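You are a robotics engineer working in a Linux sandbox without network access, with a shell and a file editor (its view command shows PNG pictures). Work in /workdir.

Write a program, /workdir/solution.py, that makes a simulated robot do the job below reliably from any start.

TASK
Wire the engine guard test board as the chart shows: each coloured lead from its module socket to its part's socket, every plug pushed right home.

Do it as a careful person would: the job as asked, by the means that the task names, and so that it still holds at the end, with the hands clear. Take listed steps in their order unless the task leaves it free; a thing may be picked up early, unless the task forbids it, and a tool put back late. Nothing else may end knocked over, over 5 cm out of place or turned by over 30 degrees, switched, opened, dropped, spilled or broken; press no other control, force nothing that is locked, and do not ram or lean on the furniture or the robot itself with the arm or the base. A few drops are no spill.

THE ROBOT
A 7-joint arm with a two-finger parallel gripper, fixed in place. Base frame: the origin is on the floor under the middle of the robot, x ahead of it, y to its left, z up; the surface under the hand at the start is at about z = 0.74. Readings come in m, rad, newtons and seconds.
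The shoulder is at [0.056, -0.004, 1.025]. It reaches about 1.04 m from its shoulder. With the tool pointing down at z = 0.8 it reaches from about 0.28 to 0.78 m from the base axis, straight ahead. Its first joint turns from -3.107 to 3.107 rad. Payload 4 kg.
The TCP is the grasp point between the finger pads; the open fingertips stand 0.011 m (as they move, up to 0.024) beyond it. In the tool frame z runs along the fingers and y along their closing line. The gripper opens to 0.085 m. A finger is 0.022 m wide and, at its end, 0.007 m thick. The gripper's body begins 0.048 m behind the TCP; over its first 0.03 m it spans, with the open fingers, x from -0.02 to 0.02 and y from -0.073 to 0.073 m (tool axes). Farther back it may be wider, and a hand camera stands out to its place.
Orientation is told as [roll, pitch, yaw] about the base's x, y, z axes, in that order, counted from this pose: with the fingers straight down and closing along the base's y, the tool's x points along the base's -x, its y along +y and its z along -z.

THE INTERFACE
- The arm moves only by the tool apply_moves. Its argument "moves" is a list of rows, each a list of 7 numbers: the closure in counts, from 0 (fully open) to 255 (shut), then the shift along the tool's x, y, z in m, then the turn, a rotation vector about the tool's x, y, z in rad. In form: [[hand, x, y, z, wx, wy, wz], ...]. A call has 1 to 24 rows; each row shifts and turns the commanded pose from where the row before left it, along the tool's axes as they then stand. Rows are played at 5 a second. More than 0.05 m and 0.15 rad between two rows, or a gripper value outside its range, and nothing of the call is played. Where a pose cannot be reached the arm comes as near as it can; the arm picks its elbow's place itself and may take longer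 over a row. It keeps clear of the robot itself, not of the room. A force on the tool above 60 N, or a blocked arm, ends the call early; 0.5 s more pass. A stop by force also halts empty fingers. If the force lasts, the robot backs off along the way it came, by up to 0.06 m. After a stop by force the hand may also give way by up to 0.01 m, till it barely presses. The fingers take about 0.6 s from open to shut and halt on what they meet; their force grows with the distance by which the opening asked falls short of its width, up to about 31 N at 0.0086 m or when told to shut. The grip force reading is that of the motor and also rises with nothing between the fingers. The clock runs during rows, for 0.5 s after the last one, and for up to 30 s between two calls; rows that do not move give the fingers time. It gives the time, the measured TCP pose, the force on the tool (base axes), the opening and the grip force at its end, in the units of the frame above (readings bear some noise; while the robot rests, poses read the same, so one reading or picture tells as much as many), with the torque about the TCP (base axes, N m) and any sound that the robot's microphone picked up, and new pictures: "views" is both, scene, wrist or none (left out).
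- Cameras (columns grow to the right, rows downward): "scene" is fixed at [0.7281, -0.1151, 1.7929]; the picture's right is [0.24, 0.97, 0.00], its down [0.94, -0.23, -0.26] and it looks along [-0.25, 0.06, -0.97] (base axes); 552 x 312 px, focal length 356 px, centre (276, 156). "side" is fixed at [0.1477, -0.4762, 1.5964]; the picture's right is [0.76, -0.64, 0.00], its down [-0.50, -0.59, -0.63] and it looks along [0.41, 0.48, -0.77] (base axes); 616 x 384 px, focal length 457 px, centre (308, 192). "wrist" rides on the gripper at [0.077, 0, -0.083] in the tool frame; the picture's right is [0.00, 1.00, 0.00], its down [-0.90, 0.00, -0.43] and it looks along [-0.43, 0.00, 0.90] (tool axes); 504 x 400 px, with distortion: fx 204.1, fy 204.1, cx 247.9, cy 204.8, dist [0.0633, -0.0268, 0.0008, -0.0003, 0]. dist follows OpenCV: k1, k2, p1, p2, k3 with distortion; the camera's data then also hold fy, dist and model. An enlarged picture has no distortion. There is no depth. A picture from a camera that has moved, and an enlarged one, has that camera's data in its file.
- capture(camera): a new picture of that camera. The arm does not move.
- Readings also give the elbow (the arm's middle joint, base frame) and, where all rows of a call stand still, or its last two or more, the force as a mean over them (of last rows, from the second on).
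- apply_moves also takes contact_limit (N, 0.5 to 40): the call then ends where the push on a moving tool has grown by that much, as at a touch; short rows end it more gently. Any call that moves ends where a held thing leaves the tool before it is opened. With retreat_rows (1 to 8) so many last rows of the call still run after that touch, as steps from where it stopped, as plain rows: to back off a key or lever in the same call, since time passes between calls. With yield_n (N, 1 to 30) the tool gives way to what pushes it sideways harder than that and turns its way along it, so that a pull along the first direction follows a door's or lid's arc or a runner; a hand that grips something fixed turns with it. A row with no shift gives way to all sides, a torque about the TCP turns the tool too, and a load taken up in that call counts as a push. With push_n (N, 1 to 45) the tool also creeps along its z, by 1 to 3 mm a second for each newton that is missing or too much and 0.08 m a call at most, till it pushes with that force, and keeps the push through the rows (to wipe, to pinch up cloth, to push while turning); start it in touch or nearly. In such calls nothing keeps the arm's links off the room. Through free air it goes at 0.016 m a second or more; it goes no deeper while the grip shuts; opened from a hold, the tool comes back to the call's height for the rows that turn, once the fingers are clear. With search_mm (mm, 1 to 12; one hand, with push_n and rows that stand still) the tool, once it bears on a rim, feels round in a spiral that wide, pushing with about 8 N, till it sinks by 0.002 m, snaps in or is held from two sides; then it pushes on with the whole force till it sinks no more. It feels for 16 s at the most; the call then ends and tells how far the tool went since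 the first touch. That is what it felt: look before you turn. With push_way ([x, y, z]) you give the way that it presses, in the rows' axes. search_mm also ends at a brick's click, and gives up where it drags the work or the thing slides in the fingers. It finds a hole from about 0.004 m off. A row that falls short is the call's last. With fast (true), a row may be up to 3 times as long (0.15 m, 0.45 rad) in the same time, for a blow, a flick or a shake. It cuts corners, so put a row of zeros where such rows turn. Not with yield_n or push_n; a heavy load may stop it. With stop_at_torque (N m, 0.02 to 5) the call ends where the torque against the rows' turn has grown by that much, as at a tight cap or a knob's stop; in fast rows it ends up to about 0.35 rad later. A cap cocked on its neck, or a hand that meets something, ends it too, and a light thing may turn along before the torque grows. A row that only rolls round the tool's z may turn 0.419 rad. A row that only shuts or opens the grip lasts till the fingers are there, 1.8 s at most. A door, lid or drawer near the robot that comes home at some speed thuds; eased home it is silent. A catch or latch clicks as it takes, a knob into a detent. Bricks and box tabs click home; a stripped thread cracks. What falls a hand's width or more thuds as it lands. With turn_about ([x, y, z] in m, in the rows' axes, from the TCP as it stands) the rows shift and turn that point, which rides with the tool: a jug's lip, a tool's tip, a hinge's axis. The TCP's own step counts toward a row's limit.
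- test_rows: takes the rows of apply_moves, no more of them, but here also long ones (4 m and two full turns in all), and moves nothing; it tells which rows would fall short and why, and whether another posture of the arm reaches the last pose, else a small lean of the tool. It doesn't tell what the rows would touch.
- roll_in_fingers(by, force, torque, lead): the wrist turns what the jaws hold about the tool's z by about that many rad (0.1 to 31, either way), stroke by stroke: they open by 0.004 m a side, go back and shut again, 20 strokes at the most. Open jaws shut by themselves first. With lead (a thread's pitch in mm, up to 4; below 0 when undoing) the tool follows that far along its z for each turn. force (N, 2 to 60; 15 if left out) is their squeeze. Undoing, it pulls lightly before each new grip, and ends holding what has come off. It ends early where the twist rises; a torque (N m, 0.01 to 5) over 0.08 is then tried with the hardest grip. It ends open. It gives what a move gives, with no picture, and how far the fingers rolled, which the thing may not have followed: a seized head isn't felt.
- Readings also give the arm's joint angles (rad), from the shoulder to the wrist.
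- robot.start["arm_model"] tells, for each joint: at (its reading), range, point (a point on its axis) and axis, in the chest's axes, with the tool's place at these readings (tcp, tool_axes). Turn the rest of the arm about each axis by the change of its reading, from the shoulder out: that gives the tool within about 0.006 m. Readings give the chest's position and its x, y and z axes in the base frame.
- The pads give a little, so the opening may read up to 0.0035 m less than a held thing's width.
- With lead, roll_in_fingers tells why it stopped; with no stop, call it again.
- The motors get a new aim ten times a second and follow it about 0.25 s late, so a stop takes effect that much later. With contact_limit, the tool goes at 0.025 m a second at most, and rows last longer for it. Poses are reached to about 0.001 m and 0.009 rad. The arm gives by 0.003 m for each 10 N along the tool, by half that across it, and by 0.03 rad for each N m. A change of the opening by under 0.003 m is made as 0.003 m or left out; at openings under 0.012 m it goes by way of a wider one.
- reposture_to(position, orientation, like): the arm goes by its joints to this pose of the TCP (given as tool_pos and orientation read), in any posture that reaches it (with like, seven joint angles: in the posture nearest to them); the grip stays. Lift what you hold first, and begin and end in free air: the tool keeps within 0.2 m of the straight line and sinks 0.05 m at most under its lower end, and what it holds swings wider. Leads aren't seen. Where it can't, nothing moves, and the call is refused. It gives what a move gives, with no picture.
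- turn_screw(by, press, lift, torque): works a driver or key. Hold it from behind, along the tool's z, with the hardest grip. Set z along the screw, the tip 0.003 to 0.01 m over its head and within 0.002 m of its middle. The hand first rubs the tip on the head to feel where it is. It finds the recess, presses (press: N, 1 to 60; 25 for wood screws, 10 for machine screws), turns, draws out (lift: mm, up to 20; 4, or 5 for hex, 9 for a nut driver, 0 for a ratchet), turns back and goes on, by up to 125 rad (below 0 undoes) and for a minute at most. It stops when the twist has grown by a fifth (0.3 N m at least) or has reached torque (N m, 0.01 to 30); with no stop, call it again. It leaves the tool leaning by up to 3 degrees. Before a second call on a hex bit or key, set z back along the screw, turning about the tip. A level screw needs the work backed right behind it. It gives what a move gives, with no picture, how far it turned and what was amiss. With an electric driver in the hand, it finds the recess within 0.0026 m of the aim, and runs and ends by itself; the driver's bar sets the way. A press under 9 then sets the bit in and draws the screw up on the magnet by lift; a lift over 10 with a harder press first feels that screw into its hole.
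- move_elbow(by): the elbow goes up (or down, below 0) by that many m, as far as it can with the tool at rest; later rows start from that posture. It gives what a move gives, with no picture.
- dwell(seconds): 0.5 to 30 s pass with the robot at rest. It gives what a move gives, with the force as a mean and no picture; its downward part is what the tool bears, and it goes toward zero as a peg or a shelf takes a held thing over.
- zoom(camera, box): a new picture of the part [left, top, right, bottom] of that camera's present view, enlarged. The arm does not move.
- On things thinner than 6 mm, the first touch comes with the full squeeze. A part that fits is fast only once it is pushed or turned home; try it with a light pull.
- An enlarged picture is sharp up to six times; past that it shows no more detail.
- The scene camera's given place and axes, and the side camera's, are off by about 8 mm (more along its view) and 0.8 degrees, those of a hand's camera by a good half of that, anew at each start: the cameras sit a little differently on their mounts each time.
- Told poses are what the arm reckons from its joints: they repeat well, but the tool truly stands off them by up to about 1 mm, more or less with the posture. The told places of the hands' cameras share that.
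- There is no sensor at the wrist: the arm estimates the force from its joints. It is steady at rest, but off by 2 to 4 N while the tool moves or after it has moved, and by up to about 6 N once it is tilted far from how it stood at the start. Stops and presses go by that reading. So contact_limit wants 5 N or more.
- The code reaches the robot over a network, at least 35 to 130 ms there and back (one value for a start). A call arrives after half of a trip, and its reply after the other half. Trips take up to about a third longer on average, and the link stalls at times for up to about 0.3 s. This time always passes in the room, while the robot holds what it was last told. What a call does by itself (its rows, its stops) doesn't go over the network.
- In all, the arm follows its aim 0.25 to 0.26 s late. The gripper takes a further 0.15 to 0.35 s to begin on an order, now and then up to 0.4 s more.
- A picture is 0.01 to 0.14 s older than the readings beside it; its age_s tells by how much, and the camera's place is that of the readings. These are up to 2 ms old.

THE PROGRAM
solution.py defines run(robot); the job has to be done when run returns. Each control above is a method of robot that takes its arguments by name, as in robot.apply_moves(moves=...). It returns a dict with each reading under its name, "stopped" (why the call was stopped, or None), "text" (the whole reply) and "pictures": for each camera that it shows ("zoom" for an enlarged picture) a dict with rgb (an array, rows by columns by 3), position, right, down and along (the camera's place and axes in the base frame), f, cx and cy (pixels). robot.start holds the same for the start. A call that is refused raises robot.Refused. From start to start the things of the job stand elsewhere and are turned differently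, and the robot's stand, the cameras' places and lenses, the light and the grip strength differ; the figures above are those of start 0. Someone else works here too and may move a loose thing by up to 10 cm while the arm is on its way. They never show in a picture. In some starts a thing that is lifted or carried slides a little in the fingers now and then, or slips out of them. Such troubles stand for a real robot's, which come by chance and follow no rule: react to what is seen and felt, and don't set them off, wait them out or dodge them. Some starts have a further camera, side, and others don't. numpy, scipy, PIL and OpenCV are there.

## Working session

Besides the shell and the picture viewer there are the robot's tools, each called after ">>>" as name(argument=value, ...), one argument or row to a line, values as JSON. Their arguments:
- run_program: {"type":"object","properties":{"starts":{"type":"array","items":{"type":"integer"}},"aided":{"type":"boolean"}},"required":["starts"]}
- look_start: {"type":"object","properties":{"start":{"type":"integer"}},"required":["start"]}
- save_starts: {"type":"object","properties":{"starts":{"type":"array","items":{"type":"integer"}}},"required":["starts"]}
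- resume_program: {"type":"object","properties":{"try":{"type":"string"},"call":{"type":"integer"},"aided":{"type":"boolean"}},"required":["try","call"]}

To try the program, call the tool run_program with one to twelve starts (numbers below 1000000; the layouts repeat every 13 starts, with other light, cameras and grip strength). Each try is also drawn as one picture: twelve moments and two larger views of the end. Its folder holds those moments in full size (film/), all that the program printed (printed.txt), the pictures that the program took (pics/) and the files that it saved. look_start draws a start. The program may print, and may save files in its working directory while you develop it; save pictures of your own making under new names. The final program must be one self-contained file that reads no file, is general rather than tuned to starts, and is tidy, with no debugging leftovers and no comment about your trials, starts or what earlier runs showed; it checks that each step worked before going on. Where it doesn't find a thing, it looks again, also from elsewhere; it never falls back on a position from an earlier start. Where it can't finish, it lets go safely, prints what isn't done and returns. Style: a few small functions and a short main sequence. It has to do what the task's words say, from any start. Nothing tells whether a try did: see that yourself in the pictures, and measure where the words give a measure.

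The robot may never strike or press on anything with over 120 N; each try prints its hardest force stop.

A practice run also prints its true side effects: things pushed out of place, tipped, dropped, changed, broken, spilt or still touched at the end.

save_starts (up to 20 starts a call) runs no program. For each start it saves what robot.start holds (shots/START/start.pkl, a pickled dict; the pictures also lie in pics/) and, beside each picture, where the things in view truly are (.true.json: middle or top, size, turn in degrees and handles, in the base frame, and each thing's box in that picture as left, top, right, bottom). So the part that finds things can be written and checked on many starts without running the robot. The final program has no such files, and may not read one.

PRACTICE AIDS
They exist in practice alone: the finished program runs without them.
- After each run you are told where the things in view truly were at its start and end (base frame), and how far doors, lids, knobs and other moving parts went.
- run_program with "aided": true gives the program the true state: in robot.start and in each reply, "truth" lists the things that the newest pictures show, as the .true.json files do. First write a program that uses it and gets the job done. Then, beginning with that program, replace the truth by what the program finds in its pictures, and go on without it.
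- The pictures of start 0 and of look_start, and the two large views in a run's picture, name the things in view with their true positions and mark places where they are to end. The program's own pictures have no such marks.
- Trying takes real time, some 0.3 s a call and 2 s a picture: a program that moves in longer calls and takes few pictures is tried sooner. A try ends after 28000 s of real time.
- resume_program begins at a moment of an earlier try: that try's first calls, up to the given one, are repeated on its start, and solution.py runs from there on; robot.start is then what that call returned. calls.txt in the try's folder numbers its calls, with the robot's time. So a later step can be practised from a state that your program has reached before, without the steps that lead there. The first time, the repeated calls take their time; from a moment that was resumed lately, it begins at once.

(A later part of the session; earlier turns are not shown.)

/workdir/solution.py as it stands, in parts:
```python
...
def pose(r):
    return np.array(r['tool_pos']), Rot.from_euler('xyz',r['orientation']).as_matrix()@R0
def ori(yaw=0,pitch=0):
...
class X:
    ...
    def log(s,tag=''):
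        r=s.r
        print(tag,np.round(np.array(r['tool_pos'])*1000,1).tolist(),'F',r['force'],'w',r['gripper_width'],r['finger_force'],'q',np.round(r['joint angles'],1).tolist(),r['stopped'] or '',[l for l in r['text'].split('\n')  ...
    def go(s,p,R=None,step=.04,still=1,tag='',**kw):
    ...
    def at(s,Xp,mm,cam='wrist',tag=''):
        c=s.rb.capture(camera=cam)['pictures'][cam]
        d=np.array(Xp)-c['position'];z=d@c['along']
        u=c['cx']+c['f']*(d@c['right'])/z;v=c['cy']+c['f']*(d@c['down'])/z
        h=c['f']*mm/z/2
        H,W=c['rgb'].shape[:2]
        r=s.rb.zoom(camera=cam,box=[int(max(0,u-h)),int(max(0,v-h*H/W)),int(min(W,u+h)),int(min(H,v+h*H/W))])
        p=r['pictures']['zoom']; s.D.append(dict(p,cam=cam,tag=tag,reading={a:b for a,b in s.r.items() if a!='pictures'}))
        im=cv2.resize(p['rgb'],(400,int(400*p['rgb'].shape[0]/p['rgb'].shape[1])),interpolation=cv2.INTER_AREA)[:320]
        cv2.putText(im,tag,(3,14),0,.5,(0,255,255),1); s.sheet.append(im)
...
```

View /workdir/my/a.png

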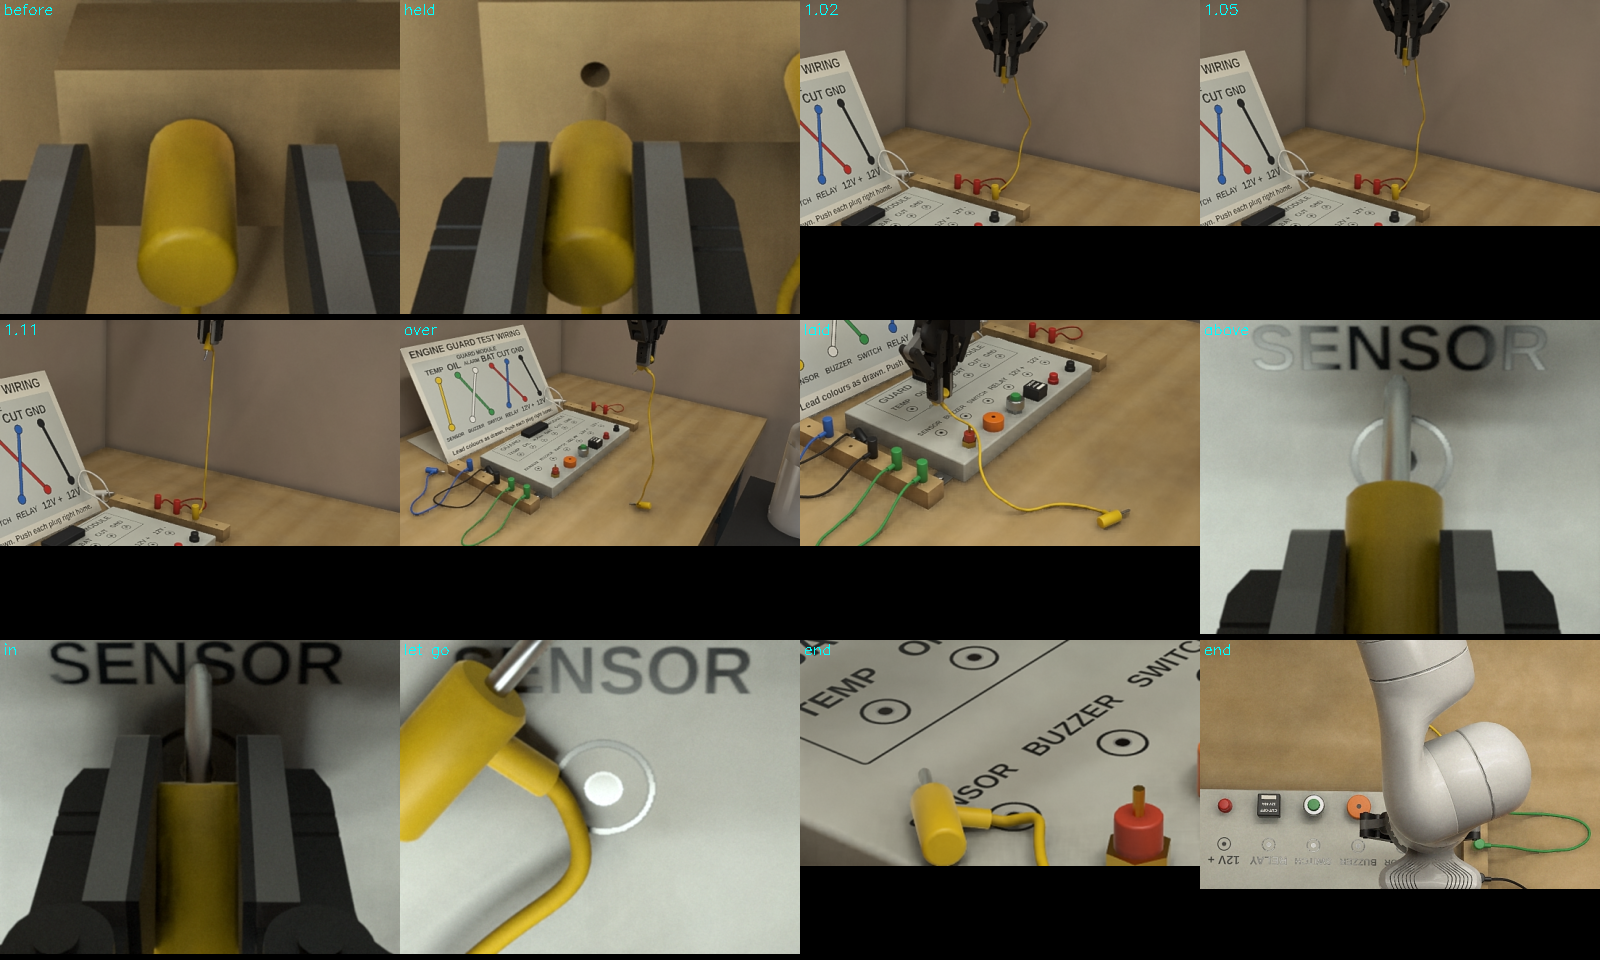

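```bash
cd /workdir; mkdir -p src; cat > src/a_head.py <<'E'
"""Wires the engine guard test board as its chart shows."""
import itertools
from collections import namedtuple

import cv2
import numpy as np
from scipy.optimize import least_squares
from scipy.spatial.transform import Rotation

UP = np.array([0.0, 0.0, 1.0])
TOOL_DOWN = np.diag([-1.0, 1.0, -1.0])
SHOULDER = np.array([0.056, -0.004, 1.025])
UPPER_ARM, FOREARM, HAND_LENGTH = 0.421, 0.314, 0.310
TABLE_Z = 0.74
PARKED = np.array([0.42, 0.0, 1.08])

# The board's frame: origin on its top, between the racks; x towards the chart, y to the left.
BOARD_HEIGHT = 0.03
SOCKETS = np.array([[x, (2.5 - i) * pitch, 0.0] for x, pitch in ((0.015, 0.046), (-0.06, 0.056)) for i in range(6)])
RING_RADIUS = 0.0081


def unit(v):
    return v / np.maximum(np.linalg.norm(v, axis=-1, keepdims=True), 1e-12)


def turn(vector):
    return Rotation.from_rotvec(vector).as_matrix()


def wrapped(angle):
    return (angle + np.pi) % (2 * np.pi) - np.pi


def heading(v):
    return np.arctan2(v[1], v[0])


def level(angle):
    return np.array([np.cos(angle), np.sin(angle), 0.0])


class Frame(namedtuple("Frame", "at axes")):
    """A place with its axes as columns."""

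    def point(self, local):
        return self.at + np.asarray(local) @ self.axes.T

    def local(self, points):
        return (np.asarray(points) - self.at) @ self.axes

    def times(self, inner):
        return Frame(self.point(inner.at), self.axes @ inner.axes)

    def inverse(self):
        return Frame(-self.at @ self.axes, self.axes.T)

    def moved(self, shift):
        return Frame(self.at + shift, self.axes)

    def nudged(self, change):
        """Shifted by change[:3] and turned by change[3:], along its own axes."""
        return Frame(self.point(change[:3]), self.axes @ turn(change[3:]))


E
cat > src/b_arm.py <<'E'
# ---------------------------------------------------------------- the arm

def tool_axes(lean, spin):
    """Tool axes for a lean (level rotation vector) and a spin (0: the camera stands on the far side)."""
    return turn([lean[0], lean[1], 0.0]) @ turn(UP * (spin + np.pi)) @ TOOL_DOWN


def lean_and_spin(pose):
    """The inverse of tool_axes, with the spin on the side that the last joint can reach."""
    z = pose.axes[:, 2]
    lean = unit(np.cross(-UP, z)) * np.arccos(np.clip(-z[2], -1, 1))
    bearing = heading(pose.at - HAND_LENGTH * z - SHOULDER * [0, 1, 1])
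    return lean[:2], bearing + wrapped(heading(turn(-lean) @ pose.axes[:, 0]) - bearing)


def posture(pose):
    """Joint angles with the elbow straight up, and their least room to a limit (below 0: out of reach)."""
    wrist = pose.at - HAND_LENGTH * pose.axes[:, 2] - SHOULDER
    reach = np.linalg.norm(wrist)
    bend = np.arccos(np.clip((reach ** 2 - UPPER_ARM ** 2 - FOREARM ** 2) / (2 * UPPER_ARM * FOREARM), -1, 1))
    raised = np.arccos(wrist[2] / reach) - np.arctan2(FOREARM * np.sin(bend), UPPER_ARM + FOREARM * np.cos(bend))
    hand = (turn(UP * heading(wrist)) @ turn([0, raised + bend, 0])).T @ pose.axes
    twist, fold = np.arctan2(hand[1, 2], hand[0, 2]), np.arccos(np.clip(hand[2, 2], -1, 1))
    roll = np.arctan2(-hand[2, 1], hand[2, 0])
    room = min(10 * (0.72 - reach), 2.45 - bend, 2.0 - fold, 2.9 - abs(roll), 2.9 - abs(twist), 4 * wrist[0] - 0.2)
    return [heading(wrist), raised, 0.0, bend, twist, fold, roll], room


def within_reach(point, local, spin=None):
    """The most upright tool pose that has its point `local` at `point` and that the arm can take."""
    bearing = heading(point)
    for lean in np.radians(np.arange(0, 50, 3)):
        axes = tool_axes(-lean * level(bearing + np.pi / 2), bearing if spin is None else spin)
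        pose = Frame(point - axes @ local, axes)
        if np.linalg.norm(pose.at - HAND_LENGTH * axes[:, 2] - SHOULDER) < 0.705:
            break
    return pose


def path(start, end, step):
    """Poses from start to end on a straight line, beginning and ending gently."""
    (lean0, spin0), (lean1, spin1) = lean_and_spin(start), lean_and_spin(end)
    swing = np.linalg.norm(lean1 - lean0) + abs(spin1 - spin0)
    count = int(np.ceil(max(np.linalg.norm(end.at - start.at) / step, swing / 0.14, 1e-3)))
    parts = np.cumsum(np.convolve(np.ones(count), np.ones(min(count, 3))))
    return [Frame(start.at + t * (end.at - start.at), tool_axes(lean0 + t * (lean1 - lean0), spin0 + t * (spin1 - spin0)))
            for t in parts / parts[-1]]


class Arm:
    """The robot with its newest reading."""

    def __init__(self, robot):
        self.robot, self.reading, self.closure = robot, robot.start, 0
        self.lens = robot.start["pictures"]["wrist"]
        self.told_mount = self.pose.inverse().times(camera_frame(self.lens))
        self.mount_error = np.zeros(6)

    @property
    def pose(self):
        axes = Rotation.from_euler("xyz", self.reading["orientation"]).as_matrix() @ TOOL_DOWN
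        return Frame(np.array(self.reading["tool_pos"]), axes)

    @property
    def width(self):
        return self.reading["gripper_width"]

    @property
    def force(self):
        return np.array(self.reading.get("mean force", self.reading["force"]))

    @property
    def mount(self):
        return self.told_mount.nudged(self.mount_error)

    def rows(self, poses):
        steps = [a.inverse().times(b) for a, b in zip([self.pose] + poses, poses)]
        return [[self.closure, *s.at.tolist(), *Rotation.from_matrix(s.axes).as_rotvec().tolist()] for s in steps]

    def go(self, *goals, step=0.045, rest=1, **options):
        """Moves through the goals; tells whether the last one was reached."""
        poses = [self.pose]
        for goal in goals:
            poses += path(poses[-1], goal, step)
        rows = self.rows(poses[1:]) + [[self.closure] + [0.0] * 6] * rest
        for first in range(0, len(rows), 24):
            self.reading = self.robot.apply_moves(moves=rows[first:first + 24], **options)
            if self.reading["stopped"] or "out of reach" in self.reading["text"]:
                return False
        return True

    def stay(self, rows=2, **options):
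        self.reading = self.robot.apply_moves(moves=[[self.closure] + [0.0] * 6] * rows, **options)

    def open_to(self, width):
        self.closure = int(np.clip(round(255 - 3000 * width), 0, 255))
        self.stay()

    def repose(self, pose):
        """Goes to the pose by its joints, elbow up."""
        angles = Rotation.from_matrix(pose.axes @ TOOL_DOWN).as_euler("xyz")
        self.reading = self.robot.reposture_to(position=pose.at.tolist(), orientation=angles.tolist(),
                                               like=[float(q) for q in posture(pose)[0]])

    def zoom(self, point, span):
        """An enlarged wrist picture, `span` wide round `point`."""
        x, y, z = self.pose.times(self.mount).local(point)
        rows, columns = self.lens["rgb"].shape[:2]
        bulge = 1 + self.lens["dist"][0] * min((x * x + y * y) / z ** 2, 1)
        middle = np.array([self.lens["cx"], self.lens["cy"]]) + self.lens["f"] * bulge * np.array([x, y]) / z
        size = np.array([1.0, rows / columns]) * np.clip(self.lens["f"] * span / z, columns / 6, columns * 0.6)
        corner = np.clip(middle - size / 2, 0, [columns, rows] - size)
        reply = self.robot.zoom(camera="wrist", box=[int(n) for n in (*corner, *(corner + size))])
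        return View(reply["pictures"]["zoom"], self.mount_error, self.pose, self.width)

    def look(self, point, offset, span, spin=None):
        """An enlarged picture of `point`, taken from `point + offset`."""
        self.go(within_reach(point + offset, self.mount.at, spin), rest=2)
        return self.zoom(point, span)


E
cat > src/c_view.py <<'E'
# ---------------------------------------------------------------- pictures

def camera_frame(picture):
    axes = np.column_stack([picture["right"], picture["down"], picture["along"]])
    return Frame(np.array(picture["position"]), Rotation.from_matrix(axes).as_matrix())


class View:
    """An enlarged wrist picture with the pose and opening of the hand that took it."""

    def __init__(self, picture, mount_error, tool, width):
        self.rgb, self.f = picture["rgb"], picture["f"]
        self.middle = np.array([picture["cx"], picture["cy"]]) - 0.5
        self.told, self.tool, self.width = camera_frame(picture), tool, width
        self.camera = self.told.nudged(mount_error)

    def project(self, points, camera=None):
        local = (camera or self.camera).local(points)
        return self.middle + self.f * local[..., :2] / np.maximum(local[..., 2:], 1e-3)

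    def ray(self, pixels):
        slopes = (np.asarray(pixels) - self.middle) / self.f
        return unit(np.concatenate([slopes, np.ones_like(slopes[..., :1])], -1) @ self.camera.axes.T)

    def at_height(self, pixels, z):
        ray = self.ray(pixels)
        return self.camera.at + ray * (z - self.camera.at[2]) / ray[..., 2:]

    def sample(self, image, points, outside=0.0):
        """The image's values at an array (rows, columns, 3) of points in the room."""
        pixels = self.project(points).astype(np.float32)
        return cv2.remap(image, pixels, None, cv2.INTER_LINEAR, borderValue=(outside,) * 3)


def plane_grid(middle, half, pitch):
    x, y = np.meshgrid(*[np.arange(-h, h, pitch) for h in half], indexing="ij")
    return middle + np.stack([x, y, 0 * x], -1)


E
cat > src/d_board.py <<'E'
# ---------------------------------------------------------------- the board

def find_rings(view, middle, half, pitch):
    """Centres of the socket rings, dark or glaring, on the level plane through `middle`."""
    grid = plane_grid(middle, half, pitch)
    grey = view.sample(view.rgb.mean(2, dtype=np.float32), grid, np.nan)
    n = int(0.0105 / pitch)
    radius = np.hypot(*np.mgrid[-n:n + 1, -n:n + 1]) * pitch
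    inked = np.maximum(0.0022 - radius, 0.0005 - abs(radius - RING_RADIUS))
    pattern = cv2.GaussianBlur(np.clip(inked / pitch + 0.5, 0, 1).astype(np.float32), (0, 0), 1)
    unseen = cv2.dilate(np.isnan(grey).astype(np.uint8), np.ones_like(pattern, np.uint8))[n:-n, n:-n]
    match = abs(cv2.matchTemplate(np.nan_to_num(grey), pattern, cv2.TM_CCOEFF_NORMED)) * (1 - unseen)
    peaks = (match == cv2.dilate(match, np.ones_like(pattern, np.uint8))) & (match > 0.55)
    rings = []
    for i, j in np.argwhere(peaks[1:-1, 1:-1]) + 1:
        fine = [(c - a) / (2 * (2 * b - a - c) + 1e-9) for a, b, c in (match[i - 1:i + 2, j], match[i, j - 1:j + 2])]
        rings.append(grid[i + n, j + n] + pitch * np.array([*fine, 0.0]))
    return np.array(rings).reshape(-1, 3)


def match_sockets(rings):
    """The board frame that puts the most sockets on these rings, or None."""
    best, most = None, 7
    for (a, b), (p, q) in itertools.product(itertools.combinations(rings, 2), itertools.permutations(SOCKETS, 2)):
        length = np.linalg.norm(q - p)
        if length > 0.12 and abs(np.linalg.norm(b - a) / length - 1) < 0.04:
            axes = turn(UP * (heading(b - a) - heading(q - p)))
            board = Frame((a + b - axes @ (p + q)) / 2, axes)
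            gaps = np.linalg.norm(board.point(SOCKETS)[:, None] - rings, axis=2).min(1)
            score = np.sum(np.clip(1.2 - gaps / 0.012, 0, 1))
            if score > most:
                best, most = board, score
    return best


def spot_board(arm):
    """The board's rough frame, from a search over the table."""
    for height, x, y in itertools.product((0.36, 0.28), (0.62, 0.72, 0.52), (-0.05, 0.1, -0.2)):
        middle = np.array([x, y, TABLE_Z + BOARD_HEIGHT])
        view = arm.look(middle, [-0.03, 0.0, height], 1.3 * height)
        board = match_sockets(find_rings(view, middle, (0.22, 0.28), 0.0007))
        if board:
            return board
    return None


def fit_board(arm, board):
    """Fits the board's frame and the wrist camera's mounting to the sockets, seen from all sides."""
    seen, views = [], []
    middle = board.point(SOCKETS.mean(0))
    for lean, spin in (((0, 0), 0), ((0, -0.5), 0), ((0, -0.2), 1.5), ((0.45, -0.2), 1.5), ((0, -0.2), -1.5),
                       ((-0.45, -0.2), -1.5), ((0, -0.6), -2.4)):
        axes = tool_axes(lean, spin)
        arm.go(Frame(middle - axes @ (arm.mount.at + [-0.05, 0.0, 0.26]), axes), rest=3)
        view = arm.zoom(middle, 0.3)
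        views.append(view)
        for ring in find_rings(view, middle, (0.17, 0.17), 0.0004):
            gaps = np.linalg.norm(board.point(SOCKETS) - ring, axis=1)
            if gaps.min() < 0.021:
                seen.append((view, SOCKETS[gaps.argmin()], view.project(ring)))

    def placed(x):
        return board.nudged(np.r_[x[:3], 0.0, 0.0, x[3]])

    def misfit(x):
        return np.concatenate([v.project(placed(x).point(s), v.told.nudged(x[4:])) - pixel for v, s, pixel in seen])

    if len(seen) < 30:
        return None, views
    fit = least_squares(misfit, np.zeros(10), loss="soft_l1", x_scale=0.01)
    fit = least_squares(misfit, fit.x, loss="cauchy", x_scale=0.01)
    arm.mount_error = fit.x[4:]
    for view in views:
        view.camera = view.told.nudged(arm.mount_error)
    return (placed(fit.x) if np.median(abs(fit.fun)) < 1.5 else None), views


E
cat > e2.py <<'E'
import pickle
def run(robot):
    arm=Arm(robot); D={'survey':[],'close':[]}
    try:
        arm.reading=robot.apply_moves(moves=arm.rows([Frame(arm.pose.at+(PARKED-arm.pose.at)*t,arm.pose.axes) for t in np.linspace(0,1,13)[1:]]))
        truth=[t for t in robot.start['truth'] if 'plug' in t['name']]
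        arm.repose(within_reach(PARKED,np.zeros(3)))
        print('q',arm.reading['joint angles'],np.round(posture(arm.pose)[0],3))
        go0=arm.go
        def go(*a,**k):
            ok=go0(*a,**k)
            dq=np.array(arm.reading['joint angles'])-posture(arm.pose)[0]
            if not ok or abs(dq).max()>.5: print('go',ok,np.round(a[-1].at,3),arm.reading['joint angles'],np.round(dq,2),round(posture(a[-1])[1],2),arm.reading['stopped'])
            return ok
        arm.go=go
        b=spot_board(arm); print('rough',b.at,heading(b.axes[:,0]))
        b,views=fit_board(arm,b); print('fit',b.at,heading(b.axes[:,0]),np.round(arm.mount_error*1000,1))
        D.update(board=tuple(b),cal=[vars(v) for v in views],truth=truth,err=arm.mount_error)
        p=b.point([.24,0,.1])
        D['chart']=vars(arm.look(p,[-.27,0,.17],.5))
        for u,v in ((.07,.25),(-.2,.25),(-.27,0),(-.03,0),(-.2,-.25),(.07,-.25)):
            p=b.point([u,v,-.02])
            D['survey'].append(vars(arm.look(p,b.axes@[-.02,-.16*v,.33],.44)))
        pts=[(t['name'],np.array(t['centre'])) for t in truth]+[('white',b.point([.1,-.25,-.01]))]
        pts.sort(key=lambda t:t[1][1])
        for name,p in pts:
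            vs=[]
            for a in (0,2.1,4.2):
                o=.06*level(heading(p)+a)+UP*(.935-p[2])
                vs.append(vars(arm.look(p,o,.11 if name!='white' else .2)))
            D['close'].append((name,p,vs))
    finally:
        def plain(o):
            if isinstance(o,Frame): return tuple(o)
            if isinstance(o,dict): return {k:plain(v) for k,v in o.items()}
            if isinstance(o,(list,tuple)): return [plain(v) for v in o]
            return o
        pickle.dump(plain(D),open('data.pkl','wb'))
E
cat src/[a-d]_*.py e2.py > solution.py
```

```text
(no output)
```

>>> run_program(
  starts=[10],
  aided=true,
)

```text
start 10: the program ran to its end; ended at 138 s after 104 calls; force stops 0; side effects: none; picture: runs/005_start10/film.png
truly, at the start (base frame, m): green test lead middle [0.587, 0.197, 0.749]; green test plug middle [0.553, 0.114, 0.747], turned 109.0 degrees; green test plug middle [0.647, 0.127, 0.77], turned 90.0 degrees; black test lead middle [0.745, 0.157, 0.762]; black test plug middle [0.689, 0.127, 0.77], turned 90.0 degrees; black test plug middle [0.743, 0.088, 0.747], turned -95.0 degrees; blue test lead middle [0.857, 0.183, 0.748]; blue test plug middle [0.773, 0.127, 0.77], turned 89.0 degrees; blue test plug middle [0.891, 0.141, 0.746], turned -38.0 degrees; yellow test lead middle [0.575, -0.416, 0.747]; yellow test plug middle [0.547, -0.382, 0.746], turned 142.0 degrees; yellow test plug middle [0.647, -0.347, 0.77], turned -90.0 degrees; red test lead middle [0.71, -0.426, 0.752]; red test plug middle [0.689, -0.347, 0.77], turned -90.0 degrees; red test plug middle [0.731, -0.347, 0.77], turned -90.0 degrees; white test lead middle [0.827, -0.414, 0.755]
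truly, at the end (base frame, m): green test lead middle [0.587, 0.197, 0.749]; green test plug middle [0.553, 0.114, 0.747], turned 109.0 degrees; green test plug middle [0.647, 0.127, 0.77], turned 90.0 degrees; black test lead middle [0.745, 0.157, 0.762]; black test plug middle [0.689, 0.127, 0.77], turned 90.0 degrees; black test plug middle [0.743, 0.088, 0.747], turned -95.0 degrees; blue test lead middle [0.857, 0.183, 0.748]; blue test plug middle [0.773, 0.127, 0.77], turned 89.0 degrees; blue test plug middle [0.891, 0.141, 0.746], turned -38.0 degrees; yellow test lead middle [0.575, -0.416, 0.747]; yellow test plug middle [0.547, -0.382, 0.746], turned 142.0 degrees; yellow test plug middle [0.647, -0.347, 0.77], turned -90.0 degrees; red test lead middle [0.71, -0.426, 0.752]; red test plug middle [0.689, -0.347, 0.77], turned -90.0 degrees; red test plug middle [0.731, -0.347, 0.77], turned -90.0 degrees; white test lead middle [0.827, -0.414, 0.755]
q [-0.024, 0.12, -0.028, 1.618, 0.009, 1.403, 0.0] [ 0.015  0.132  0.     1.606 -0.005  1.406  0.012]
rough [ 0.71140581 -0.10510647  0.77      ] 8.830300043505268e-05
go True [ 0.581 -0.105  0.913] [-0.375, 0.417, -0.127, 1.962, -0.276, 0.288, 0.518] [-0.11  0.   -0.13  0.   -0.71 -0.01  1.17] 0.5 None
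go True [ 0.652 -0.131  0.943] [-0.445, 0.681, -0.365, 1.285, 0.22, 1.021, 1.576] [-0.21  0.02 -0.36  0.01  0.16  0.01  3.34] 0.99 None
go True [ 0.654 -0.205  0.914] [-0.777, 0.979, -0.559, 0.948, -0.033, 1.304, 1.955] [-0.22  0.06 -0.56 -0.01 -0.53 -0.06  4.14] 0.63 None
go True [ 0.652 -0.079  0.943] [0.047, 0.635, 0.351, 1.342, -0.295, 1.014, -1.147] [ 0.19  0.    0.35  0.02 -0.33  0.02 -2.49] 1.01 None
go True [ 0.654 -0.005  0.914] [0.581, 0.773, 0.639, 1.389, 0.051, 0.934, -1.656] [ 0.34  0.05  0.64  0.04  0.62 -0.11 -3.69] 0.87 None
go True [ 0.605 -0.087  0.927] [-0.176, 0.401, 0.073, 1.983, -0.738, 0.232, -1.489] [ 0.04 -0.01  0.07  0.01 -1.32  0.02 -3.13] 0.47 None
fit [ 0.70866629 -0.10905308  0.77065971] 0.010639226819858566 [ 3.  -0.8  4.2  1.2  1.9 -8.6]
```

```bash
cd /workdir; python3 - <<'E'
import re
s=open('src/b_arm.py').read()
s=s.replace("roll = np.arctan2(-hand[2, 1], hand[2, 0])","roll = np.arctan2(hand[2, 1], hand[2, 0])")
open('src/b_arm.py','w').write(s)
s=open('src/d_board.py').read()
old=s[s.index("    for lean, spin in (((0, 0), 0)"):s.index("        views.append(view)")]
new='''    for lean, spin, aside in (((0, 0), 0, 0.13), ((0, 0), 0, -0.13), ((0, -0.2), 1.5, -0.06), ((0.45, -0.2), 1.5, 0),
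                              ((0, -0.6), 2.3, 0), ((0, -0.45), 0, 0), ((0, -0.2), -1.5, 0.06), ((-0.45, -0.2), -1.5, 0)):
        axes, aim = tool_axes(lean, spin), middle + aside * board.axes[:, 1]
        arm.go(Frame(aim - axes @ (arm.mount.at + [-0.05, 0.0, 0.24]), axes), rest=3)
        view = arm.zoom((aim + middle) / 2, 0.3)
'''
s=s.replace(old,new)
open('src/d_board.py','w').write(s)
E
cat src/[a-d]_*.py e2.py > solution.py
```

```text
(no output)
```

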